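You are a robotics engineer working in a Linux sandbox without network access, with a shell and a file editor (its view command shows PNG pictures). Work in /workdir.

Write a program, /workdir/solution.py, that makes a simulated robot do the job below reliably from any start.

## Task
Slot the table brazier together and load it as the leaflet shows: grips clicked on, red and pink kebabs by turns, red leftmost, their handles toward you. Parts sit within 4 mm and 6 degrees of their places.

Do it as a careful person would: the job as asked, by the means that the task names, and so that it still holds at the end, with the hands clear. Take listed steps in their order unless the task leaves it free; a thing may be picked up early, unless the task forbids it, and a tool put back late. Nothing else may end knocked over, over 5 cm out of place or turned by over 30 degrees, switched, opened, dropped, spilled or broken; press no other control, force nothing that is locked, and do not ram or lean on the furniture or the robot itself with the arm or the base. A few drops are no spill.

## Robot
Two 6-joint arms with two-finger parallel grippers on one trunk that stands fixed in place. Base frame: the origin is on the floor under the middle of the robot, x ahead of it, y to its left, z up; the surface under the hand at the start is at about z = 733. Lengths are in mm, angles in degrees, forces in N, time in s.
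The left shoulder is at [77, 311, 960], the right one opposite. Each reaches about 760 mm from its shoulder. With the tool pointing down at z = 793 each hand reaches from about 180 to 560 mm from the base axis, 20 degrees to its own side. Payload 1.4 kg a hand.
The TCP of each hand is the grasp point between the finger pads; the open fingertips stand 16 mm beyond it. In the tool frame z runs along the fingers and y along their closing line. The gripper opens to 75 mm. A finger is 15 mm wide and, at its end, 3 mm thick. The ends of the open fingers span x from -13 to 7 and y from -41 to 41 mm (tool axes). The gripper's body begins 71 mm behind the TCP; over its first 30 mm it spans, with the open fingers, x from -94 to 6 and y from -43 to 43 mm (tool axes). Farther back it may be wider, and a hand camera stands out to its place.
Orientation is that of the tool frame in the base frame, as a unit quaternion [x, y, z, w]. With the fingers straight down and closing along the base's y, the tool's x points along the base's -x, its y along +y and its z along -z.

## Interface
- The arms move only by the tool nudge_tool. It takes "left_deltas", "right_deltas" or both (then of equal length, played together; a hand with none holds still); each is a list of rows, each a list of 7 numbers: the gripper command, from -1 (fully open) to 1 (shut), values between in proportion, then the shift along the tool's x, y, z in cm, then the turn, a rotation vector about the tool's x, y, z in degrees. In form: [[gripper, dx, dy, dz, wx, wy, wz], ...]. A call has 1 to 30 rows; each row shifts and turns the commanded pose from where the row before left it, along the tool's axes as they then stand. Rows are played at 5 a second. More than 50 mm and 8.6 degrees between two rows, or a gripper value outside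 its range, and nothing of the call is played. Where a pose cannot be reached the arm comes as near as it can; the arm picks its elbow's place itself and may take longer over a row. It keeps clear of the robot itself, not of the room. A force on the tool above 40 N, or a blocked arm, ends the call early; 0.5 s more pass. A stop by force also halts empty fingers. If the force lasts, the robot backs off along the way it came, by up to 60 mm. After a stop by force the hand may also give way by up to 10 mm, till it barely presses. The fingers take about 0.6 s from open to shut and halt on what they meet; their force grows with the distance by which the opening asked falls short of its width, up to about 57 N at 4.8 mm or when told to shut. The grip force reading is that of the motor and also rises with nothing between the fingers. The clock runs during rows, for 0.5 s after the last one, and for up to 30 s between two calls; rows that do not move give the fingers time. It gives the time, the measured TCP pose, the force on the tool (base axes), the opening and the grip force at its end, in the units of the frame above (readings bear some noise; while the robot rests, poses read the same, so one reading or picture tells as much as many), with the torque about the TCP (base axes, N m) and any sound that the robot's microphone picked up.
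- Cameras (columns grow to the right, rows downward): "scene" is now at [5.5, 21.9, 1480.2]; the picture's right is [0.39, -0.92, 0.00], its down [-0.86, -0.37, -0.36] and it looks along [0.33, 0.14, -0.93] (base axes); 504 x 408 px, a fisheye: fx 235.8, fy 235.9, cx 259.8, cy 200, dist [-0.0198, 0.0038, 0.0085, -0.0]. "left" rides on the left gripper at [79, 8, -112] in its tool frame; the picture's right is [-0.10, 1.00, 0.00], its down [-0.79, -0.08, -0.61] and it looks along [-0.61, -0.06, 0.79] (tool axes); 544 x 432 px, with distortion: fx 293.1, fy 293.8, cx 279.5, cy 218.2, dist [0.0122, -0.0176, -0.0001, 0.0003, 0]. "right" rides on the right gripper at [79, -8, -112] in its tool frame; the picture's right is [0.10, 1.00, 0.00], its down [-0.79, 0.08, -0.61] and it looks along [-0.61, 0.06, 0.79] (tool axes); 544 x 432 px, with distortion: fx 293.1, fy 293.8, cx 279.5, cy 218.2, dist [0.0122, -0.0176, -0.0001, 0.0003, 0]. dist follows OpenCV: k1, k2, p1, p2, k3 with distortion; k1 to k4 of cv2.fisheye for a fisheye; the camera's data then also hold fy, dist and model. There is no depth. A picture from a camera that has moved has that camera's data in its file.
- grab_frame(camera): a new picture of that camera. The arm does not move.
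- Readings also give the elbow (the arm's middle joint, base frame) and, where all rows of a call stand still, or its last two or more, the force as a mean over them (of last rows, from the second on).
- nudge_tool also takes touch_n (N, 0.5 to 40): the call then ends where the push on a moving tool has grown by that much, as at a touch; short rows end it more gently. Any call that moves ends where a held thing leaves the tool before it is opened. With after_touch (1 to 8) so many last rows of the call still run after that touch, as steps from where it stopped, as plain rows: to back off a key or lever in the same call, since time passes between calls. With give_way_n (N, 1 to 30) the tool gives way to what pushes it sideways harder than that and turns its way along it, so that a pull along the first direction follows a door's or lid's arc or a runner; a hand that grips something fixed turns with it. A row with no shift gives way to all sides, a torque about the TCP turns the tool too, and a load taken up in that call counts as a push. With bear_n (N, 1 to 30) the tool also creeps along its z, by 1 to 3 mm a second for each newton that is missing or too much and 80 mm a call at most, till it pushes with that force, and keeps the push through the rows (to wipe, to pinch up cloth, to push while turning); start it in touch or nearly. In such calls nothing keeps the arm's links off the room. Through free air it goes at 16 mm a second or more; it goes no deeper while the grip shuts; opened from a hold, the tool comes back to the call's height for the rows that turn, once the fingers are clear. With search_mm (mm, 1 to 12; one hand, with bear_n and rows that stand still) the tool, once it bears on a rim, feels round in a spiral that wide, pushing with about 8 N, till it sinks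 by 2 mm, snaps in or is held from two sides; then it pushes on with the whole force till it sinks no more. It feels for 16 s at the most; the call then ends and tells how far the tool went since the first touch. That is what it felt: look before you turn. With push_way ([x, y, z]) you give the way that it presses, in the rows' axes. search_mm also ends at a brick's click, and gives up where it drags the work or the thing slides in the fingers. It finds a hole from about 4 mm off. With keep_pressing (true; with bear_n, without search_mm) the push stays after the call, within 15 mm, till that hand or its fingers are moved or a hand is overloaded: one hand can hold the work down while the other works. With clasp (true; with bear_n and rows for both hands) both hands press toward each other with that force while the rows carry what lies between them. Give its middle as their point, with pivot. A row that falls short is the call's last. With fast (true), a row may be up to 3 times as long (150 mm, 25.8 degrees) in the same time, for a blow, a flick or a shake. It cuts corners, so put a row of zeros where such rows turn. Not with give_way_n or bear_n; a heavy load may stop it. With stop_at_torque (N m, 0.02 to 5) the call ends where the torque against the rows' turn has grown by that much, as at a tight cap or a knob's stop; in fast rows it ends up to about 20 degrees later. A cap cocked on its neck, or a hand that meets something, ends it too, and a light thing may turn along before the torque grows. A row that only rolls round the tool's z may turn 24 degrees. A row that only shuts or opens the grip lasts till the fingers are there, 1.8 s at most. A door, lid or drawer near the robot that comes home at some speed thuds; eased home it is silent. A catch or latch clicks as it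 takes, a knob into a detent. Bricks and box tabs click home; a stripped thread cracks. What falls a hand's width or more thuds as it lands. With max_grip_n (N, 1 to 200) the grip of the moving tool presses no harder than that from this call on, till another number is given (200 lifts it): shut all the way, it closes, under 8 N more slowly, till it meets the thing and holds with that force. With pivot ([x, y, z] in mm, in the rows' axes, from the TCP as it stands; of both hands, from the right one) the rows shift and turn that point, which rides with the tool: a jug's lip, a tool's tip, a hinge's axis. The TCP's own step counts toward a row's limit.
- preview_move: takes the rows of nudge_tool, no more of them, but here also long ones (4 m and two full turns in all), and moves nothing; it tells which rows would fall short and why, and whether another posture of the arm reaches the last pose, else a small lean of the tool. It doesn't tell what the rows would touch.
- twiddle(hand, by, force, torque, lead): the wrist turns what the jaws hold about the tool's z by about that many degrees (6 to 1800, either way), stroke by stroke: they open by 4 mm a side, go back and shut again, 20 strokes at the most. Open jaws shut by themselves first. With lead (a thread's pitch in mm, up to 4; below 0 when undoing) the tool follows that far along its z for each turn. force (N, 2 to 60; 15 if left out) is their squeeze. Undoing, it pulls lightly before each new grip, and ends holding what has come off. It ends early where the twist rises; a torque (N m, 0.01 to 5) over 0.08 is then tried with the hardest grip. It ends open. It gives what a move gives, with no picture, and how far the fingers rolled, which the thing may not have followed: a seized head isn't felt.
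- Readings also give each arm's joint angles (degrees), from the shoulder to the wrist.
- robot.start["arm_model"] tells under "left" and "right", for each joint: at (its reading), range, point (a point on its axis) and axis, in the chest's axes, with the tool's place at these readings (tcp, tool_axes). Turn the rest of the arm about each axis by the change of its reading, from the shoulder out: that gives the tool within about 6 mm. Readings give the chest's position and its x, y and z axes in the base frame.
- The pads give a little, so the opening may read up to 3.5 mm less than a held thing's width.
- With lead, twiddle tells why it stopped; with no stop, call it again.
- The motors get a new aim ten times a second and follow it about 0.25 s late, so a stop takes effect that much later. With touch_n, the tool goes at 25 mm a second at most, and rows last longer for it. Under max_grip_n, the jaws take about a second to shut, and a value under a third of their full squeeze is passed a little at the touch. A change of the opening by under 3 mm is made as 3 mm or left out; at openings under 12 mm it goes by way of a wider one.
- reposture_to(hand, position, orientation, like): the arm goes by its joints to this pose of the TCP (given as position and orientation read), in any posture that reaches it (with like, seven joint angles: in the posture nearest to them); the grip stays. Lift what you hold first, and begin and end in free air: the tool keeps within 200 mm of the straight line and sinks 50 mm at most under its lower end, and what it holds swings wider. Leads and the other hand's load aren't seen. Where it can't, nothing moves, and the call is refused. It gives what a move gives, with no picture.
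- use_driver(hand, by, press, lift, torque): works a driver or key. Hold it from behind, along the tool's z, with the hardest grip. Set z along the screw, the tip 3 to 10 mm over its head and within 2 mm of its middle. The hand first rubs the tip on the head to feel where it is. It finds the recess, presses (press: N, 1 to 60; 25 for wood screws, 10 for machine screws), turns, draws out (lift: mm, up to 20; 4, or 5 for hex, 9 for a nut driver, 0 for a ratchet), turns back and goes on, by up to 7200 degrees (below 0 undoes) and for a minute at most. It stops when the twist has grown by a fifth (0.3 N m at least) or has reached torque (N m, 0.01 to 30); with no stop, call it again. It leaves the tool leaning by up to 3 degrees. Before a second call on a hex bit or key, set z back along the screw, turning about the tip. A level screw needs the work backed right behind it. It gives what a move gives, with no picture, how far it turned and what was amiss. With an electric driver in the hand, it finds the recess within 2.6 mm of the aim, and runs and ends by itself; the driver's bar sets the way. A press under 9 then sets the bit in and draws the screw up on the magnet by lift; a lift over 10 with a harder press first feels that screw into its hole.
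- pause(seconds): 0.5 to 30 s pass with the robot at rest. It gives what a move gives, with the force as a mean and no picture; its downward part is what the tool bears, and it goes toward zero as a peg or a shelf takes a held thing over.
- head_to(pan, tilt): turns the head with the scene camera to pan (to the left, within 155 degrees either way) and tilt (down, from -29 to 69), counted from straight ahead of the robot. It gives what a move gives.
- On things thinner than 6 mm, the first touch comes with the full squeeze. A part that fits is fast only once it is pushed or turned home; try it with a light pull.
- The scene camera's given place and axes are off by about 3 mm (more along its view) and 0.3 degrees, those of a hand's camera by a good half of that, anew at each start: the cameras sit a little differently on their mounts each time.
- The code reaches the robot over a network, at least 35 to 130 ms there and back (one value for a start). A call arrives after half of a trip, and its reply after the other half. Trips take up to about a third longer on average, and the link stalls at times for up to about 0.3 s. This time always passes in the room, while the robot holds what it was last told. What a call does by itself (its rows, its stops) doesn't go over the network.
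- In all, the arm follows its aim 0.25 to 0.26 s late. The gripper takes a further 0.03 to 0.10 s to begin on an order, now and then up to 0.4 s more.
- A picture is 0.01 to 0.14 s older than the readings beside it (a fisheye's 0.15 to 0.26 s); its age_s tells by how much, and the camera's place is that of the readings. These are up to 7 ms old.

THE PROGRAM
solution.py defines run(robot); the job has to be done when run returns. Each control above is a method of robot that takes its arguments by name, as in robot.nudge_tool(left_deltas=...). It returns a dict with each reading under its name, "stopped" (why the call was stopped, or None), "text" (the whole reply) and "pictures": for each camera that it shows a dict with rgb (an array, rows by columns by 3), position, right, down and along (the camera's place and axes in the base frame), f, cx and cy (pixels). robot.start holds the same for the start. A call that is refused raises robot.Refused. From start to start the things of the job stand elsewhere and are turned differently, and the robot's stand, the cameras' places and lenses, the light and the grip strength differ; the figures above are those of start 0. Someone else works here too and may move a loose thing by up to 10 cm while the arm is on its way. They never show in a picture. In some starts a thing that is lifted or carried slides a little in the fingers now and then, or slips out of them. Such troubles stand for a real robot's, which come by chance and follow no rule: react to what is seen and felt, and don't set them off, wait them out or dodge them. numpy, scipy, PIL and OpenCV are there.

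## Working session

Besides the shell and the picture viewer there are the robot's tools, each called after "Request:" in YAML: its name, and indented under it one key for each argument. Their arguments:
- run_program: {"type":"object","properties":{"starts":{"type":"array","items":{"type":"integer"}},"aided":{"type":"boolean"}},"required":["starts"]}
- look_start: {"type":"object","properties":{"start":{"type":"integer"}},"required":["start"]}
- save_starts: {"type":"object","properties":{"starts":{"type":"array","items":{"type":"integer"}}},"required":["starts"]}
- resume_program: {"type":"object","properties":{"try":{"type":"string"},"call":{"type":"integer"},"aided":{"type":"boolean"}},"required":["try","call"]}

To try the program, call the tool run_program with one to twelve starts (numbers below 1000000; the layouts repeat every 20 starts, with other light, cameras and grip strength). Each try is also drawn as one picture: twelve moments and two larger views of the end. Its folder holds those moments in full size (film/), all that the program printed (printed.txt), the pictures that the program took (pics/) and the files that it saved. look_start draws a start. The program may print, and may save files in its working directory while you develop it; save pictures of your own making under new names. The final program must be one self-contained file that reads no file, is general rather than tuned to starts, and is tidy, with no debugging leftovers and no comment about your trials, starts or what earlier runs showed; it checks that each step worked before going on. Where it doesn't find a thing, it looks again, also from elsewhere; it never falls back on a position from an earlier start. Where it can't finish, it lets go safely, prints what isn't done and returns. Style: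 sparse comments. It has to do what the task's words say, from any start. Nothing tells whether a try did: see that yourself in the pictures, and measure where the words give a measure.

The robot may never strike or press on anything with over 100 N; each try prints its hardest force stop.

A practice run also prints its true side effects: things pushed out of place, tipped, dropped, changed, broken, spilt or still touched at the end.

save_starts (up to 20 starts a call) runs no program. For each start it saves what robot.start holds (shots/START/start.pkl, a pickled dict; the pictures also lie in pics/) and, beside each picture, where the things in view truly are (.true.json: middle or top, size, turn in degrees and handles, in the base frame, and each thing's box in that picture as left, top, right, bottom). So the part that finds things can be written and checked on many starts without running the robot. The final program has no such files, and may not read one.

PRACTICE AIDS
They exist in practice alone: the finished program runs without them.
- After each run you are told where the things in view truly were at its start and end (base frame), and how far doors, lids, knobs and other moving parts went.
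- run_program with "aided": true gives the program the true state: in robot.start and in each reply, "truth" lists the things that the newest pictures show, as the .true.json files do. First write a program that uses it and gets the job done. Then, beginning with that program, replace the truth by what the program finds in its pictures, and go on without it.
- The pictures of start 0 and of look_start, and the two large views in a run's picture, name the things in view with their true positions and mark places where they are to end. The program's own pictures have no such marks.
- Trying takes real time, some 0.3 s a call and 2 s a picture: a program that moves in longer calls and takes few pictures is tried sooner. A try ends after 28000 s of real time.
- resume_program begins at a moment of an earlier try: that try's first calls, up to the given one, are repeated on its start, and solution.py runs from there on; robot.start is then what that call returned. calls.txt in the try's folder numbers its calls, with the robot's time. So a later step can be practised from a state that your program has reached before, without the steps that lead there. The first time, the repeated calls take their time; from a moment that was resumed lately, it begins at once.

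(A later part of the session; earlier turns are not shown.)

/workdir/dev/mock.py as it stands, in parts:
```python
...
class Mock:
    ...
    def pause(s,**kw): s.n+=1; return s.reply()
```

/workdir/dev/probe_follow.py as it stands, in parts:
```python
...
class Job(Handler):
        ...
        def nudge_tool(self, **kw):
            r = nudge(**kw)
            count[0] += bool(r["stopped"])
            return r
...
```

```bash
cd /workdir && cat dev/probe_close2.py | head -60; cat > solution.py <<'E'
def run(robot):
    def show(tag, r):
        print(tag, r["clock"], "w", r["right_grip_width"], "f", r["right_gripper_force"], "pos", r["right_position"], "F", r["right_wrist_force"], r.get("stopped"), r.get("heard"))
    show("start", robot.start)
    r = robot.nudge_tool(right_deltas=[[1, 0, 0, 0, 0, 0, 0]], max_grip_n=3.5); show("shut", r)
    r = robot.pause(seconds=1); show("pause", r)
    w = r["right_grip_width"] - 0.15
    r = robot.nudge_tool(right_deltas=[[1 - w / 37.5, 0, 0, 0, 0, 0, 0]], max_grip_n=3.5); show("halt", r)
    print(r["text"])
    robot.grab_frame(camera="right")
    r = robot.pause(seconds=1); show("pause", r)
E
python3 - <<'E'
from PIL import Image
import glob
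fs=['493_right','510_right','524_right','539_right']
ims=[Image.open(f'/workdir/runs/111_start502/pics/{f}.png') for f in fs]
W,H=ims[0].size
m=Image.new('RGB',(2*W,2*H))
for i,im in enumerate(ims): m.paste(im,((i%2)*W,(i//2)*H))
m.save('/workdir/m502.png')
E
```

```text
import numpy as np, pickle
PLAN=[(19.8,3.5,0.15,3.5),(19.8,3.5,0.15,3.5),(19.8,3.5,0.15,3.5)]
N=30
def run(robot):
    def T(d): 
        d=np.array(d)/10; return np.array([-0.79*d[0]-0.613*d[2],d[1],0.613*d[0]-0.79*d[2]])
    def say(r): return "%.1f/%.0f%s" % (r["right_grip_width"], r["right_gripper_force"], "!" if r["stopped"] else "")
    def rows(R, f=0):
        return robot.nudge_tool(right_deltas=[[1 - w / 37.5, *T(d), 0, 0, 0] for w,d in R], **({'max_grip_n':f} if f else {}))
    Z=(0,0,0)
    def move(d,w,step=15):
        n=int(np.linalg.norm(d)/step)+1
        return rows([(w,np.array(d)/n)]*n+[(w,Z)],0)
    pos=lambda r: np.array(r['right_position'])
    p0=pos(robot.start)
    for kb,(dy,(first,f,d,f2)) in enumerate(zip((0,-47,-141),PLAN)):
        goal=p0+(0,dy,1.5*kb)
        if kb:
            rows([(42,Z)],200); r=move((0,0,40),42); r=move(goal+(0,0,40)-pos(r),42); r=move(goal+(0,0,8)-pos(r),42); r=move(goal-pos(r),42)
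        out=[]
        for k in range(N):
            r=rows([(32,Z)],f)
            if np.linalg.norm(goal-pos(r))>2: move(0.8*(goal-pos(r)),32)
            r=rows([(first,Z)],f); s=say(r); w0=r['right_grip_width']; w=w0-d
            more=[rows([(w,Z)],f2)]
            if k%2==0: more.append(rows([(w,(0,0,8)),(w,(0,0,8)),(w,Z),(w,(0,0,-8)),(w,(0,0,-9.5)),(w,Z),(w,Z),(w,(0,0,1.5))]))
            for i,r in enumerate(more):
                if abs(r['right_grip_width']-w0)>0.5 or r['right_gripper_force']<1.5 or r['stopped']: s+='>~'[i]+say(r)
            out.append(s)
        print(kb,*out,flush=True)
    rows([(32,Z)],4)
```

Request:
resume_program:
  try: "111_start502"
  call: 451

```text
start 502: the program ran to its end; ended at 816 s after 5 calls; force stops 0; side effects: mangal minced broken; mangal minced is still touched; picture: runs/112_start502/film.png
truly, at the start (base frame, mm): brazier base middle [454.0, 22.0, 747.0], turned -91.0 degrees; brazier end plate middle [500.0, 330.0, 801.0], turned -90.0 degrees; notched side plate middle [390.0, 330.0, 776.0], turned -90.0 degrees; brazier end plate middle [630.0, 291.0, 750.0], turned 16.0 degrees; notched side plate middle [445.0, 330.0, 776.0], turned -90.0 degrees; coal grate middle [290.0, 341.0, 749.0], turned 95.0 degrees; charcoal briquette middle [255.0, -1.0, 749.0], turned -130.0 degrees; charcoal briquette middle [251.0, -118.0, 749.0], turned 87.0 degrees; lamb cube kebab middle [434.0, -199.0, 751.0], turned -84.0 degrees; minced kebab middle [444.0, -293.0, 751.0], turned -84.0 degrees; lamb cube kebab middle [439.0, -246.0, 751.0], turned -84.0 degrees; minced kebab middle [458.0, -433.0, 751.0], turned -84.0 degrees; lamb cube kebab middle [453.0, -386.0, 751.0], turned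 -84.0 degrees; minced kebab middle [449.0, -340.0, 751.0], turned -84.0 degrees; wooden carrying grip middle [236.0, -213.0, 739.0], turned -39.0 degrees; wooden carrying grip middle [243.0, -406.0, 746.0], turned -109.0 degrees
truly, at the end (base frame, mm): brazier base middle [454.0, 22.0, 747.0], turned -91.0 degrees; brazier end plate middle [455.0, 144.0, 803.0], turned 179.0 degrees; notched side plate middle [389.0, 22.0, 808.0], turned 89.0 degrees; brazier end plate middle [453.0, -100.0, 803.0], turned -1.0 degrees; notched side plate middle [519.0, 21.0, 808.0], turned 89.0 degrees; coal grate middle [454.0, 23.0, 791.0], turned 89.0 degrees; charcoal briquette middle [453.0, -46.0, 795.0], turned -90.0 degrees; charcoal briquette middle [454.0, 90.0, 795.0], turned 89.0 degrees; lamb cube kebab middle [419.0, 42.0, 839.0], turned -91.0 degrees; minced kebab middle [419.0, 3.0, 839.0], turned -91.0 degrees; lamb cube kebab middle [417.0, -34.0, 839.0], turned -91.0 degrees; minced kebab middle [421.0, 80.0, 839.0], turned -91.0 degrees; lamb cube kebab middle [420.0, 118.0, 839.0], turned -91.0 degrees; minced kebab middle [450.0, -341.0, 751.0], turned -84.0 degrees; wooden carrying grip middle [455.0, 144.0, 863.0], turned 179.0 degrees; wooden carrying grip middle [453.0, -100.0, 863.0], turned -1.0 degrees
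start 809.4 w 31.6 f 0.0 pos [437.7, -342.0, 755.8] F [-2.4, -0.8, 2.6] None None
shut 811.1 w 23.4 f 17.4 pos [438.4, -342.2, 755.9] F [-3.0, 0.3, 1.7] None None
pause 812.8 w 19.1 f 3.7 pos [438.7, -342.2, 756.1] F [0.5, -0.8, 0.2] None None
halt 814.5 w 20.7 f 2.9 pos [438.7, -342.2, 756.1] F [1.3, 0.1, -0.6] None None
clock: 814.5
left_position: [140.6, 417.7, 1001.8]
left_orientation: [-0.465, 0.883, 0.026, 0.056]
left_wrist_force: [-0.9, -0.2, -1.4]
left_mean force: [-0.44, 0.32, -1.84]
left_torque: [0.0, -0.02, -0.02]
left_grip_width: 30.2
left_gripper_force: 0.0
left_joint angles: [-56.0, -24.9, 0.0, 118.1, 79.7, 89.6, -0.4]
left_elbow: [9.0, 223.9, 1199.1]
right_position: [438.7, -342.2, 756.1]
right_orientation: [-0.052, 0.912, 0.021, 0.407]
right_wrist_force: [1.3, 0.1, -0.6]
right_mean force: [0.3, -0.2, -0.26]
right_torque: [-0.01, 0.03, 0.0]
right_grip_width: 20.7
right_gripper_force: 2.9
right_joint angles: [-10.4, 30.0, 0.0, 144.3, -41.2, 77.6, -11.6]
right_elbow: [210.1, -327.8, 1189.1]
right joints allow a turn about the tool's z of: [130.0, -110.0]
chest position: [-0.1, -0.0, 960.0]
chest axes: [[1.0, 0.0, 0.0], [0.0, 1.0, 0.0], [0.0, 0.0, 1.0]]
head pan, tilt: [0.0, 58.0]
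pause 816.2 w 20.7 f 3.4 pos [438.7, -342.2, 756.1] F [1.1, 0.1, 0.1] None None
```

View /workdir/m502.png

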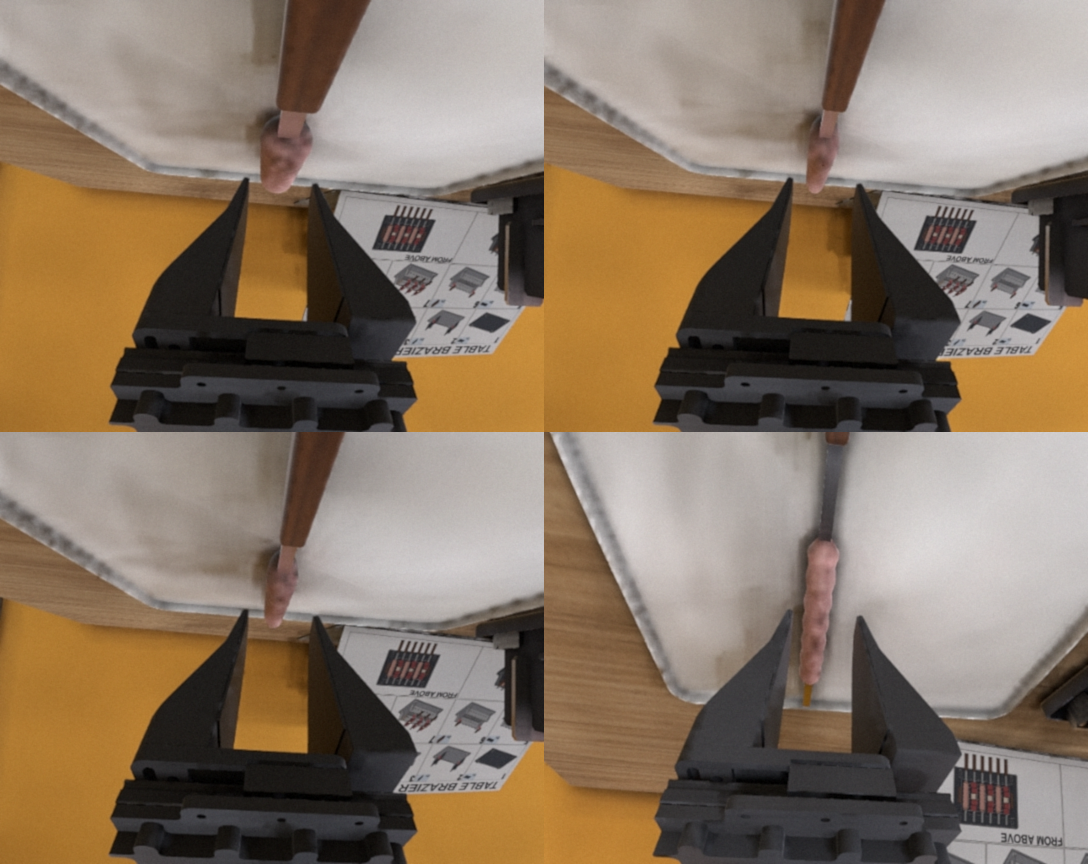

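```bash
cd /workdir && cp bak/solution_ctx26c.py solution.py && for d in runs/*; do if [ -f $d/solution.py ] && [ $(wc -l < $d/solution.py) -lt 60 ] && grep -q "max_grip_n" $d/solution.py; then echo "== $d"; grep -E "^PLAN|^N=" $d/solution.py; head -c 1800 $d/printed.txt; echo; fi; done 2>/dev/null | tail -120
```

```text
two26 [('29.2/0.1', 0.7), ('26.3/1.6', 2.0), '26.3/0.6', '26.3/0.6'] [[28.0, 250.0, 28.0]]
two26 [('29.2/0.0', 1.3), ('26.3/0.1', 2.6), '26.3/0.1', '26.3/0.2'] [[28.0, 250.0, 28.0]]
two26 [('29.5/0.1', 0.9), ('26.3/0.0', 2.2), '26.3/0.0', '26.3/0.1'] [[28.0, 250.0, 28.0]]

== runs/094_start337
DAMAGE 5 [[23.0, 3.5, 1.2, 0.0], [23.0, 4.4, 1.2, 0.0], [23.0, 4.3, 1.3, 0.0], [22.0, 6.0, 1.6, 1.0]]
22.8 3 6 [(22.0, 1), (22.7, 1), (23.0, 3), (24.1, 1)] F 3.1 8.9 t 1.2 1.6 contact [np.float64(27.4), np.float64(25.3), np.float64(25.9), np.float64(25.9), np.float64(26.0)]

== runs/095_start337
air 1 [(0.0, 5.0), (21.2, 3.8)]
air 2 [(0.0, 5.0), (21.2, 3.8)]
air 3 [(0.0, 5.0), (22.0, 3.6)]
air 5 [(0.0, 4.9), (24.1, 3.7)]
air 7 [(0.0, 4.9), (22.0, 3.5)]
air 9 [(0.0, 4.9), (24.1, 3.7)]
air 200 [(0.0, 1.1), (22.3, 1.1)]
[437.8, -225.8, 750.6] [435.2, -225.4, 750.0]
0 1 25.2/1.8/1.3 25.9/2.1/1.1 26.3/2.6/0.9 25.6/1.9/1.1 24.8/1.9/1.1 25.2/1.8/1.1 25.6/1.2/1.1 24.8/1.6/1.3 25.2/2.3/1.1 26.3/1.1/1.1 25.9/3.2/1.2 25.2/1.9/1.2
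0 2 26.3/0.2/1.2 24.8/2.0/1.2 25.2/2.2/1.2 25.6/2.6/1.2 24.8/1.9/1.2 25.2/2.1/1.1 26.6/1.0/0.9 24.8/1.9/1.1 25.2/1.6/1.1 25.6/1.9/1.1 24.8/2.7/1.1 25.2/2.1/1.1
0 3 24.1/3.0/1.3 25.2/1.7/1.1 22.0/6.9/1.7 23.4/3.0/1.0 23.8/2.1/1.1 23.8/2.6/0.9 23.4/3.2/1.3 23.0/3.5/1.1 23.0/3.8/1.1 23.8/2.7/1.3 22.0/6.8/1.2 22.7/4.0/1.2
0 4 22.7/4.8/1.4 22.7/3.6/1.4 23.4/3.9/1.0 22.7/9.7/1.2 22.7/4.2/1.4 23.4/3.3/1.0 23.0/3.0/1.4 23.0/4.1/1.3 23.8/2.1/1.2 23.4/2.8/1.0 23.0/3.9/1.6 23.0/3.5/1.6
22.8 4 23.0/3.7/1.5! 22.7/4.0/1.2 22.7/4.1/1.3! 22.7/4.8/1.1 22.7/4.8/1.1 22.7/4.3/1.2 22.7/4.4/1.1 22.7/4.1/1.3! 22.7/4.1/1.1 22.7/4.4/1.1 22.7/4.2/1.1 22.7/4.0/1.2
23.8 200 24.1/2.4/1.0 22.7/5.2/1.2 24.1/2.1/1.0 22.7/4.7/1.2 24.1/2.5/1.0 22.7/4.5/1.2! 24.1/2.1/1.0 22.7/4.6/0.9! 24.1/2.5/0.9 22.3/5.9/1.0! 22.7/4.0/1.1 24.1/2.5/0.9
22.8 200 22.0/5.6/0.9! 22.0/5.8/1.0! 22.0/6.4/1.1! 23.4/3.2/1.0 22.0/6.1/1.0! 21.6/6.6/1.0! 23.0/3.4/0.9 22.0/5.8/1.0! 22.0/6.5/1.3! 23.4/2.9/0.9 23.0/4.1/1.1! 21.6/7.2/1.0!
0 4 22.7/4.2/1.1 22.7/4.7/1.1 22.7/4.4/1.2

== runs/096_start337
DAMAGE 55 [[24.8, 1.6, 1.1, 0.0], [21.6, 7.2, 1.6, 1.0], [24.8, 1.3, 1.2, 0.0], [23.0, 0.1, 1.4, 1.0], [22.0, 0.0, 1.1, 0.0], [22.0, 0.1, 1.1, 0.0]]
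22.8 2 56 [(21.6, 1), (22.0, 4), (22.7, 1), (23.0, 1), (23.8, 2), (24.8, 9), (25.2, 9), (25.6, 9), (25.9, 13), (26.3, 4), (26.6, 3)] stops 5.0 F [0.  0.9 2.2 4.4 7.2] t 0.9 1.8 contact [27.5, 27.3, 27.1, 27.1, 27.2, 26.9, 25.6, 25.7]

== runs/097_start337
DAMAGE kebab 0 block 5 (3.7, 200) 9 [[23.0, 3.9, 1.0, 1.0], [23.8, 0.2, 1.8, 1.0], [23.0, 1.9, 1.0, 0.0]] -> [24.1 24.4 26.7]
DAMAGE kebab 0 block 8 (3.7, 4) 4 [[20.9, 3.7, 1.1, 0.0], [14.8, 9.4, 1.6, 1.0], [20.2, 0.0, 1.2, 0.0]] -> [19.1 18.3 18.6]
DAMAGE kebab 0 block 13 (3.7, 200) 7 [[15.1, 4.3, 0.7, 0.0], [15.1, 0.0, 1.1, 1.0], [15.1, 0.0, 1.0, 0.0]] -> [14.9 14.8 14.8]
0 (3.7, 4) 35 stops 6.0 F [0.  3.2 4.4 6.4 9.4]
0 (3.7, 200) 38 stops 20.0 F [0.  0.2 4.6 8.2 9.1]
0 (3.7, 6.5) 30 stops 4.0 F [2.9 3.3 4.4 6.3 9.8]
0 (3.0, 200) 30 stops 16.0 F [1.8 2.1 4.2 8.8 9.1]
at [ 0.2 -0.5 -0.5]
DAMAGE kebab 1 block 7 (3.7, 4) 4 [[15.8, 17.2, 1.4, 1.0], [22.3, 0.0, 1.2, 0.0], [22.3, 0.0, 1.2, 0.0]] -> [20.9 20.9 22.5]
DAMAGE kebab 1 block 10 (3.0, 200) 3 [[18.0, 4.2, 1.1, 1.0], [18.0, 0.1, 1.3, 1.0], [18.0, 0.0, 0.9, 0.0]] -> [19.5 19.6 19.3]
DAMAGE kebab 1 block 11 (3.7, 4) 1 [[15.1, 0.8, 1.2, 0.0], [15.1, 1.0, 1.1, 0.0]] -> [15.6 19.9 18.8]
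DAMAGE kebab 1 block 12 (3.7, 200) 1 [[15.1, 0.7, 0.9, 0.0], [15.1, 0.7, 0.9, 0.0]] -> [16.  15.8 15.4]
DAMAGE kebab 1 block 30 (3.0, 200) 8 [[11.5, 5.5, 1.1, 0.0], [12.6, 1.5, 1.0, 1.0], [12.6, 0.1, 1.2, 0.0]] -> [21.1 43.  42.8]
DAMAGE kebab 1 block 31 (3.7, 4) 1 [[38.2, 0.1, 1.2, 0.0], [38.2, 0.1, 1.2, 0.0]] -> [8.3 8.2 8.2]
1 (3.7, 4) 59 stops 15.0 F [ 0.   0.1  3.5  7.5 17.2]
1 (3.7, 200) 72 stops 43.0 F [ 0.2  1.6  6.2 17.  44.6]
1 (3.7, 6.5) 80 stops 18.0 F [ 2.1  2.5  4.2 10.5 15. ]
1 (3.0, 200) 73 stops 31.0 F [0.  0.1 2.2 6.5 7. ]
at [ 1.  -0.2  0.2]
DAMAGE kebab 2 block 9 (3.0, 200) 6 [[23.8, 2.1, 0.9, 0.0], [23.4, 0.0, 1.6, 1.0], [23.4, 0.1, 0.8, 0.0]] -> [23.4 20.6 23.8]
DAMAGE kebab 2 block 10 (3.7, 4) 3 [[19.1, 3.3, 1.4, 0.0], [19.4, 1.2, 1.2, 0.0], [19.4, 1.5, 1.1, 0.0]] -> [25.7 22.3 23.2]
DAMAGE kebab 2 block 11 (3.7, 2
== runs/098_start337
shift 20.9/6.8!/1.1 15.5/15.6!/1.5 23.0/0.1/1.1 23.0/0.0/1.1 23.0/0.0/1.1 23.0/0.1/1.1 23.0/0.0/1.1 23.0/0.0/1.2 23.0/0.0/1.1 23.0/0.1/1.1 23.0/0.0/1.2 23.0/0.0/1.2 23.0/0.0/1.2 23.0/0.1/1.2 23.0/0.1/1.2 23.0/0.1/1.5
shift4 22.0/0.1/1.7 22.0/0.0/1.7 23.0/0.1/1.5 23.0/0.0/1.7 22.0/0.0/1.8 22.0/0.1/1.8 22.0/0.1/1.8 22.0/0.1/1.8 22.0/0.1/1.7 23.0/0.0/1.5 22.0/0.1/1.7 22.0/0.0/1.7 22.0/0.0/1.7 22.0/0.0/1.7 22.0/0.1/1.7 22.0/0.0/1.7
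wedge 0.0 23.0/0.0 23.0/1.1 22.7/2.4 22.3/0.3 1.1 6.0 10.4 [15.9  1.4 10.6]
wedge 0.0 22.7/0.0 23.0/1.1 23.4/3.5 23.0/0.9! -2.9 5.3 8.1 [14.1  1.9 10.1]
wedge 0.0 23.0/0.0 23.0/0.3 23.0/0.1 23.0/0.1 -2.9 3.9 3.8 [9.  1.1 6.4]
wedge 0.0 23.0/0.1 23.0/0.1 23.0/0.1 23.0/0.0 -2.9 0.5 2.6 [ 0.  -0.8  1.2]
wedge -2.0 23.0/0.0 23.0/0.0 23.0/0.0 23.0/0.1 -3.2 3.0 2.4 [-0.7 -0.3  0.3]
wedge 0.0 23.0/0.1 23.0/0.0 23.0/0.1 23.0/0.0 -2.4 1.6 3.5 [-0.1 -0.1  0.2]
wedge 1.0 23.0/0.0 23.0/0.0 23.0/0.0 23.0/0.1 0.7 1.4 1.7 [-0.4 -0.5  0.2]
wedge -1.0 23.0/0.1 23.0/0.1 23.0/0.1 23.0/0.1 -1.4 2.2 2.3 [-1.3  0.   0. ]
wedge 2.0 23.0/0.0 23.0/0.0 23.0/0.2 23.0/0.1 -3.5 1.7 1.7 [ 0.2 -0.3  0.5]
wedge -2.0 23.0/0.0 23.0/0.0 23.0/0.0 23.0/0.1 -2.2 2.3 2.5 [ 0.  -1.2  0.6]
wedge 0.0 23.0/0.1 23.0/0.0 23.0/0.1 23.0/0.1 -3.6 1.4 3.1 [-0.2 -0.6  0.9]
wedge 1.0 23.0/0.1 23.0/0.0 23.0/0.0 23.0/0.0 -2.7 3.0 3.4 [-0.3 -0.2  0.3]
wedge -1.0 23.0/0.1 23.0/0.1 23.0/0.0 23.0/0.1 -1.9 2.6 2.5 [0.2 0.3 0.7]
wedge 2.0 23.0/0.1 23.0/0.1 23.0/0.2 23.0/0.1 -2.7 2.5 2.8 [-0.2 -0.3  0.1]

== runs/099_start337
E19.8 23.0/5.3 24.1/3.3 23.0/5.6 23.4/4.4 23.4/4.5 23.4/4.6 24.1/3.3 23.4/4.7 23.4/4.4 23.4/4.6 23.4/3.7 22.0/6.7 23.0/4.3 23.0/3.9 23.0/4.1 23.0/4.4
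E18 23.8/2.3 22.7/4.8 22.7/3.9 22.7/4.1 23.0/4.4 23.8/3.2 22.7/3.9 21.6/7.0 23.4/3.2 23.0/3.4 23.0/4.1 22.7/3.3 22.7/3.4 22.7/3.9 22.7/3.5 22.7/3.4
D 22.7/4.1>22.7/3.6 22.3/3.8>22.3/3.6 21.2/8.3>20.9/6.6 22.7/2.8>22.7/3.2 22.7/3.2>22.7/3.2 23.0/3.1>23.0/2.0 23.0/2.4>23.0/2.5 21.6/10.6>20.5/7.5 20.2/8.9>20.2/7.8 20.2/8.6>19.8/8.2 20.9/4.4>20.9/5.1 19.8/8.9>19.8/8.6 19.1/9.1>16.2/3.3 11.9/5.9>11.5/5.8 10.4/20.8>10.1/27.7 10.1/31.4>10.1/31.5
C 11.5/5.1>11.5/5.0 11.5/5.0>11.5/5.2 10.4/16.7>9.4/59.9 11.5/5.3>11.5/4.9 12.2/3.2>12.2/3.2 11.9/4.0>11.9/3.6 11.9/2.6>10.1/19.6! 11.5/5.5>11.5/5.6 11.9/3.5>11.9/2.7 11.5/6.4>11.5/5.9 11.5/5.0>11.5/5.6 11.5/5.3>11.5/5.1 13.0/1.7>12.2/2.8 11.5/5.3>11.5/5.4 10.4/16.3>9.4/59.6 11.5/5.0>11.5/5.6
B 10.4/16.2>11.2/8.6 11.5/5.9>11.5/6.1 11.9/3.5>11.9/3.5 11.5/6.7>11.5/6.2 11.5/5.8>11.5/5.5 11.5/4.7>11.5/5.5 10.1/39.4>11.2/7.4 11.5/5.7>11.5/5.5 11.9/3.5>11.9/3.3 11.9/4.5>11.5/4.7 10.8/14.9>11.5/5.3 11.5/4.8>11.5/4.9 10.4/16.6>10.4/16.9 11.9/3.7>11.9/2.6 11.5/4.0>11.5/4.4 10.4/15.2>11.2/7.8

== runs/100_start337
B3 22.7/8.9>22.3/6.5 23.4/4.4>23.4/3.2 23.0/4.2>23.0/3.9 23.0/4.7>23.0/3.7 22.0/6.7>22.0/6.4 22.7/3.7>22.7/3.9 23.4/2.3>23.4/3.0 22.3/4.7>22.3/4.6 23.8/1.9>23.8/2.5 25.2/1.9>25.2/2.6 22.0/6.5>22.0/6.3 25.9/2.1>25.6/2.0 23.0/3.3>23.0/3.5 25.6/1.3>25.6/2.2 23.4/3.4>23.4/2.8 25.6/2.3>25.6/2.5 25.2/3.1>25.2/1.7 23.0/4.1>23.0/3.8 23.0/3.8>23.0/3.7 22.3/8.4>22.0/5.3 21.6/7.1>21.6/6.3 23.4/2.9>23.4/2.9 23.0/3.5>23.0/2.5 23.0/3.7>23.0/3.8
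B2.5 21.6/6.7>21.6/6.4 24.8/2.4>24.5/0.0 19.1/2.0>18.4/3.1 19.1/2.7>18.4/3.2 19.1/2.8>18.7/3.2 19.1/2.6>18.7/0.1 14.0/2.1>13.7/2.6 13.7/2.6>13.0/2.4 11.9/4.3>11.9/4.0 13.3/1.9>12.6/2.1 13.0/2.3>12.2/1.3 10.8/11.8>11.2/7.9 13.7/2.6>13.7/2.1 11.5/4.9>11.5/5.6 13.0/2.7>12.2/2.1 13.7/2.0>13.3/2.2 11.9/3.7>11.9/3.9 13.3/2.6>13.0/2.1 13.3/2.7>12.6/2.3 11.5/4.9>11.5/5.1 13.0/2.0>12.2/2.6 10.4/3.9>10.8/9.6 13.3/2.1>13.0/1.8 11.5/4.5>11.5/4.7
B3.5 11.5/5.4>11.5/5.2 10.4/15.4>11.2/8.0 11.5/4.1>11.5/5.1 10.4/15.0>11.2/7.6 11.9/1.9>9.4/60.1 11.5/5.5>11.5/5.0 11.5/5.4>11.5/5.3 13.0/2.5>13.0/2.4 10.4/5.3>11.2/8.1 10.4/12.7>11.2/6.7 11.5/5.6>11.5/5.5 11.9/3.1>11.9/3.6 10.4/5.2>11.2/8.9 11.5/6.2>11.5/6.3 11.5/5.3>11.5/5.8 11.5/5.1>11.5/5.8 13.0/2.3>13.0/2.5 10.4/14.9>11.2/8.4 10.4/12.9>9.4/60.0 11.5/5.5>11.5/5.4 11.9/3.2>11.9/3.3 11.5/4.6>11.5/4.4 11.5/5.1>11.5/4.7 11.5/1.6>11.9/4.9

== runs/101_start337
PLAN=[(19.8,3.5,0.15,3.5),(19.8,3.5,0.15,3.5),(19.8,3.5,0.15,3.5)]
N=30
0 22.3/7 23.4/3 22.0/7 23.8/3 22.7/4 23.4/2 23.4/4 24.1/3 23.8/3 22.7/4 22.7/4 22.7/4 22.7/5 22.7/4 24.5/8>22.0/6 22.7/4 22.7/4 22.7/4 22.7/4 26.3/3 22.0/11>20.2/8~22.0/0 19.1/0>19.1/1 20.2/0>20.2/0~20.2/0 20.2/0>20.2/0 19.1/1>19.1/1 20.2/0>20.2/0 19.1/1>19.1/1~19.1/1 20.2/0>20.2/0 19.1/0>19.1/1~19.4/1 19.4/1>19.4/0
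1 24.8/2 22.3/8 24.1/4 22.7/6 23.4/4 24.1/3 22.7/7 24.8/2 22.3/7 23.4/4 23.4/4 24.1/3 22.7/7 24.8/2 23.8/4 22.0/8 23.8/3 22.3/8 23.0/4 23.8/3 23.0/5 23.8/3 23.0/5 23.0/5 23.0/4~22.0/7! 23.0/5 23.0/5 23.0/9>22.3/6 21.6/9 24.1/3
2 22.7/9 23.4/4 22.7/6 23.8/4 23.8/4 23.8/4 22.3/7 23.8/3 22.3/7 23.4/4 23.4/4 24.1/3 23.8/4 23.8/4 22.3/8 23.0/4 23.8/4 23.8/4 22.3/8 23.0/4 23.8/3 22.3/7 23.0/4 23.8/3 23.0/5 23.0/4 23.8/3 23.8/4 22.3/7 23.8/3

== runs/112_start502
start 809.4 w 31.6 f 0.0 pos [437.7, -342.0, 755.8] F [-2.4, -0.8, 2.6] None None
shut 811.1 w 23.4 f 17.4 pos [438.4, -342.2, 755.9] F [-3.0, 0.3, 1.7] None None
pause 812.8 w 19.1 f 3.7 pos [438.7, -342.2, 756.1] F [0.5, -0.8, 0.2] None None
halt 814.5 w 20.7 f 2.9 pos [438.7, -342.2, 756.1] F [1.3, 0.1, -0.6] None None
clock: 814.5
left_position: [140.6, 417.7, 1001.8]
left_orientation: [-0.465, 0.883, 0.026, 0.056]
left_wrist_force: [-0.9, -0.2, -1.4]
left_mean force: [-0.44, 0.32, -1.84]
left_torque: [0.0, -0.02, -0.02]
left_grip_width: 30.2
left_gripper_force: 0.0
left_joint angles: [-56.0, -24.9, 0.0, 118.1, 79.7, 89.6, -0.4]
left_elbow: [9.0, 223.9, 1199.1]
right_position: [438.7, -342.2, 756.1]
right_orientation: [-0.052, 0.912, 0.021, 0.407]
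right_wrist_force: [1.3, 0.1, -0.6]
right_mean force: [0.3, -0.2, -0.26]
right_torque: [-0.01, 0.03, 0.0]
right_grip_width: 20.7
right_gripper_force: 2.9
right_joint angles: [-10.4, 30.0, 0.0, 144.3, -41.2, 77.6, -11.6]
right_elbow: [210.1, -327.8, 1189.1]
right joints allow a turn about the tool's z of: [130.0, -110.0]
chest position: [-0.1, -0.0, 960.0]
chest axes: [[1.0, 0.0, 0.0], [0.0, 1.0, 0.0], [0.0, 0.0, 1.0]]
head pan, tilt: [0.0, 58.0]
pause 816.2 w 20.7 f 3.4 pos [438.7, -342.2, 756.1] F [1.1, 0.1, 0.1] None None
```

```bash
cd /workdir && cat dev/probe_close.py; ls *.md notes* 2>/dev/null
```

```text
import numpy as np, pickle
METHODS=[(3.7,4),(3.7,200),(3.7,6.5),(3.0,200)]
RAISE=(0,4,4)
ROUNDS=10
def run(robot):
    log=[]
    def rows(w, f):
        r=robot.nudge_tool(right_deltas=[[1 - w / 37.5, 0, 0, 0, 0, 0, 0]], max_grip_n=f)
        return r["right_grip_width"], r["right_gripper_force"], r['clock'], bool(r['stopped']), r['right_position']
    def move(d,w):
        d=np.array(d)/10; n=int(np.linalg.norm(d)/1.5)+1
        t=np.array([-0.79*d[0]-0.613*d[2],d[1],0.613*d[0]-0.79*d[2]])/n
        return np.array(robot.nudge_tool(right_deltas=[[1-w/37.5,*t,0,0,0]]*n+[[1-w/37.5,0,0,0,0,0,0]],max_grip_n=200)['right_position'])
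    p0=np.array(robot.start['right_position'])
    for kb,(dy,up) in enumerate(zip((0,-47,-141),RAISE)):
        goal=p0+(0,dy,up)
        if kb or up:
            p=move((0,0,40),42); p=move(goal+(0,0,40)-p,42); p=move(goal+(0,0,8)-p,42); p=move(goal-p,42); p=move(0.7*(goal-p),42)
            print('at',p-goal); robot.grab_frame(camera='right')
        c=26.5
        for b in range(ROUNDS*len(METHODS)):
            m=(b+kb)%len(METHODS); d,f=METHODS[m]; out=[]
            for k in range(10):
                _,_,t0,_,p=rows(c+5.5,f)
                if np.linalg.norm(goal-p)>2: move(0.8*(goal-p),c+5.5); t0+=0.9
                a,F,t,s,p=rows(c-d,f); out.append((a,F,t-t0,s)); log.append((kb,b,m,c,a,F,t-t0,s,*p))
                if k>0 and all(x[0]+x[1]/1.5<c-2.2 for x in out[-2:]):
                    new=[]
                    for _ in range(3):
                        rows(c+3,3); a,F,*_=rows(0,3); new.append(a+F/1.5)
                    print('DAMAGE kebab',kb,'block',b,METHODS[m],k,np.round(out[-3:],1).tolist(),'->',np.round(new,1),flush=True)
                    c=float(np.median(new)); break
            if c<15: break
        L=np.array(log); L=L[L[:,0]==kb]
        for m,me in enumerate(METHODS):
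            o=L[L[:,2]==m]
            if len(o): print(kb,me,len(o),'stops',o[:,7].sum(),'F',np.percentile(o[:,5],[0,5,50,95,100]).round(1))
        pickle.dump(log,open('close.pk','wb'))
    rows(32,4)
```

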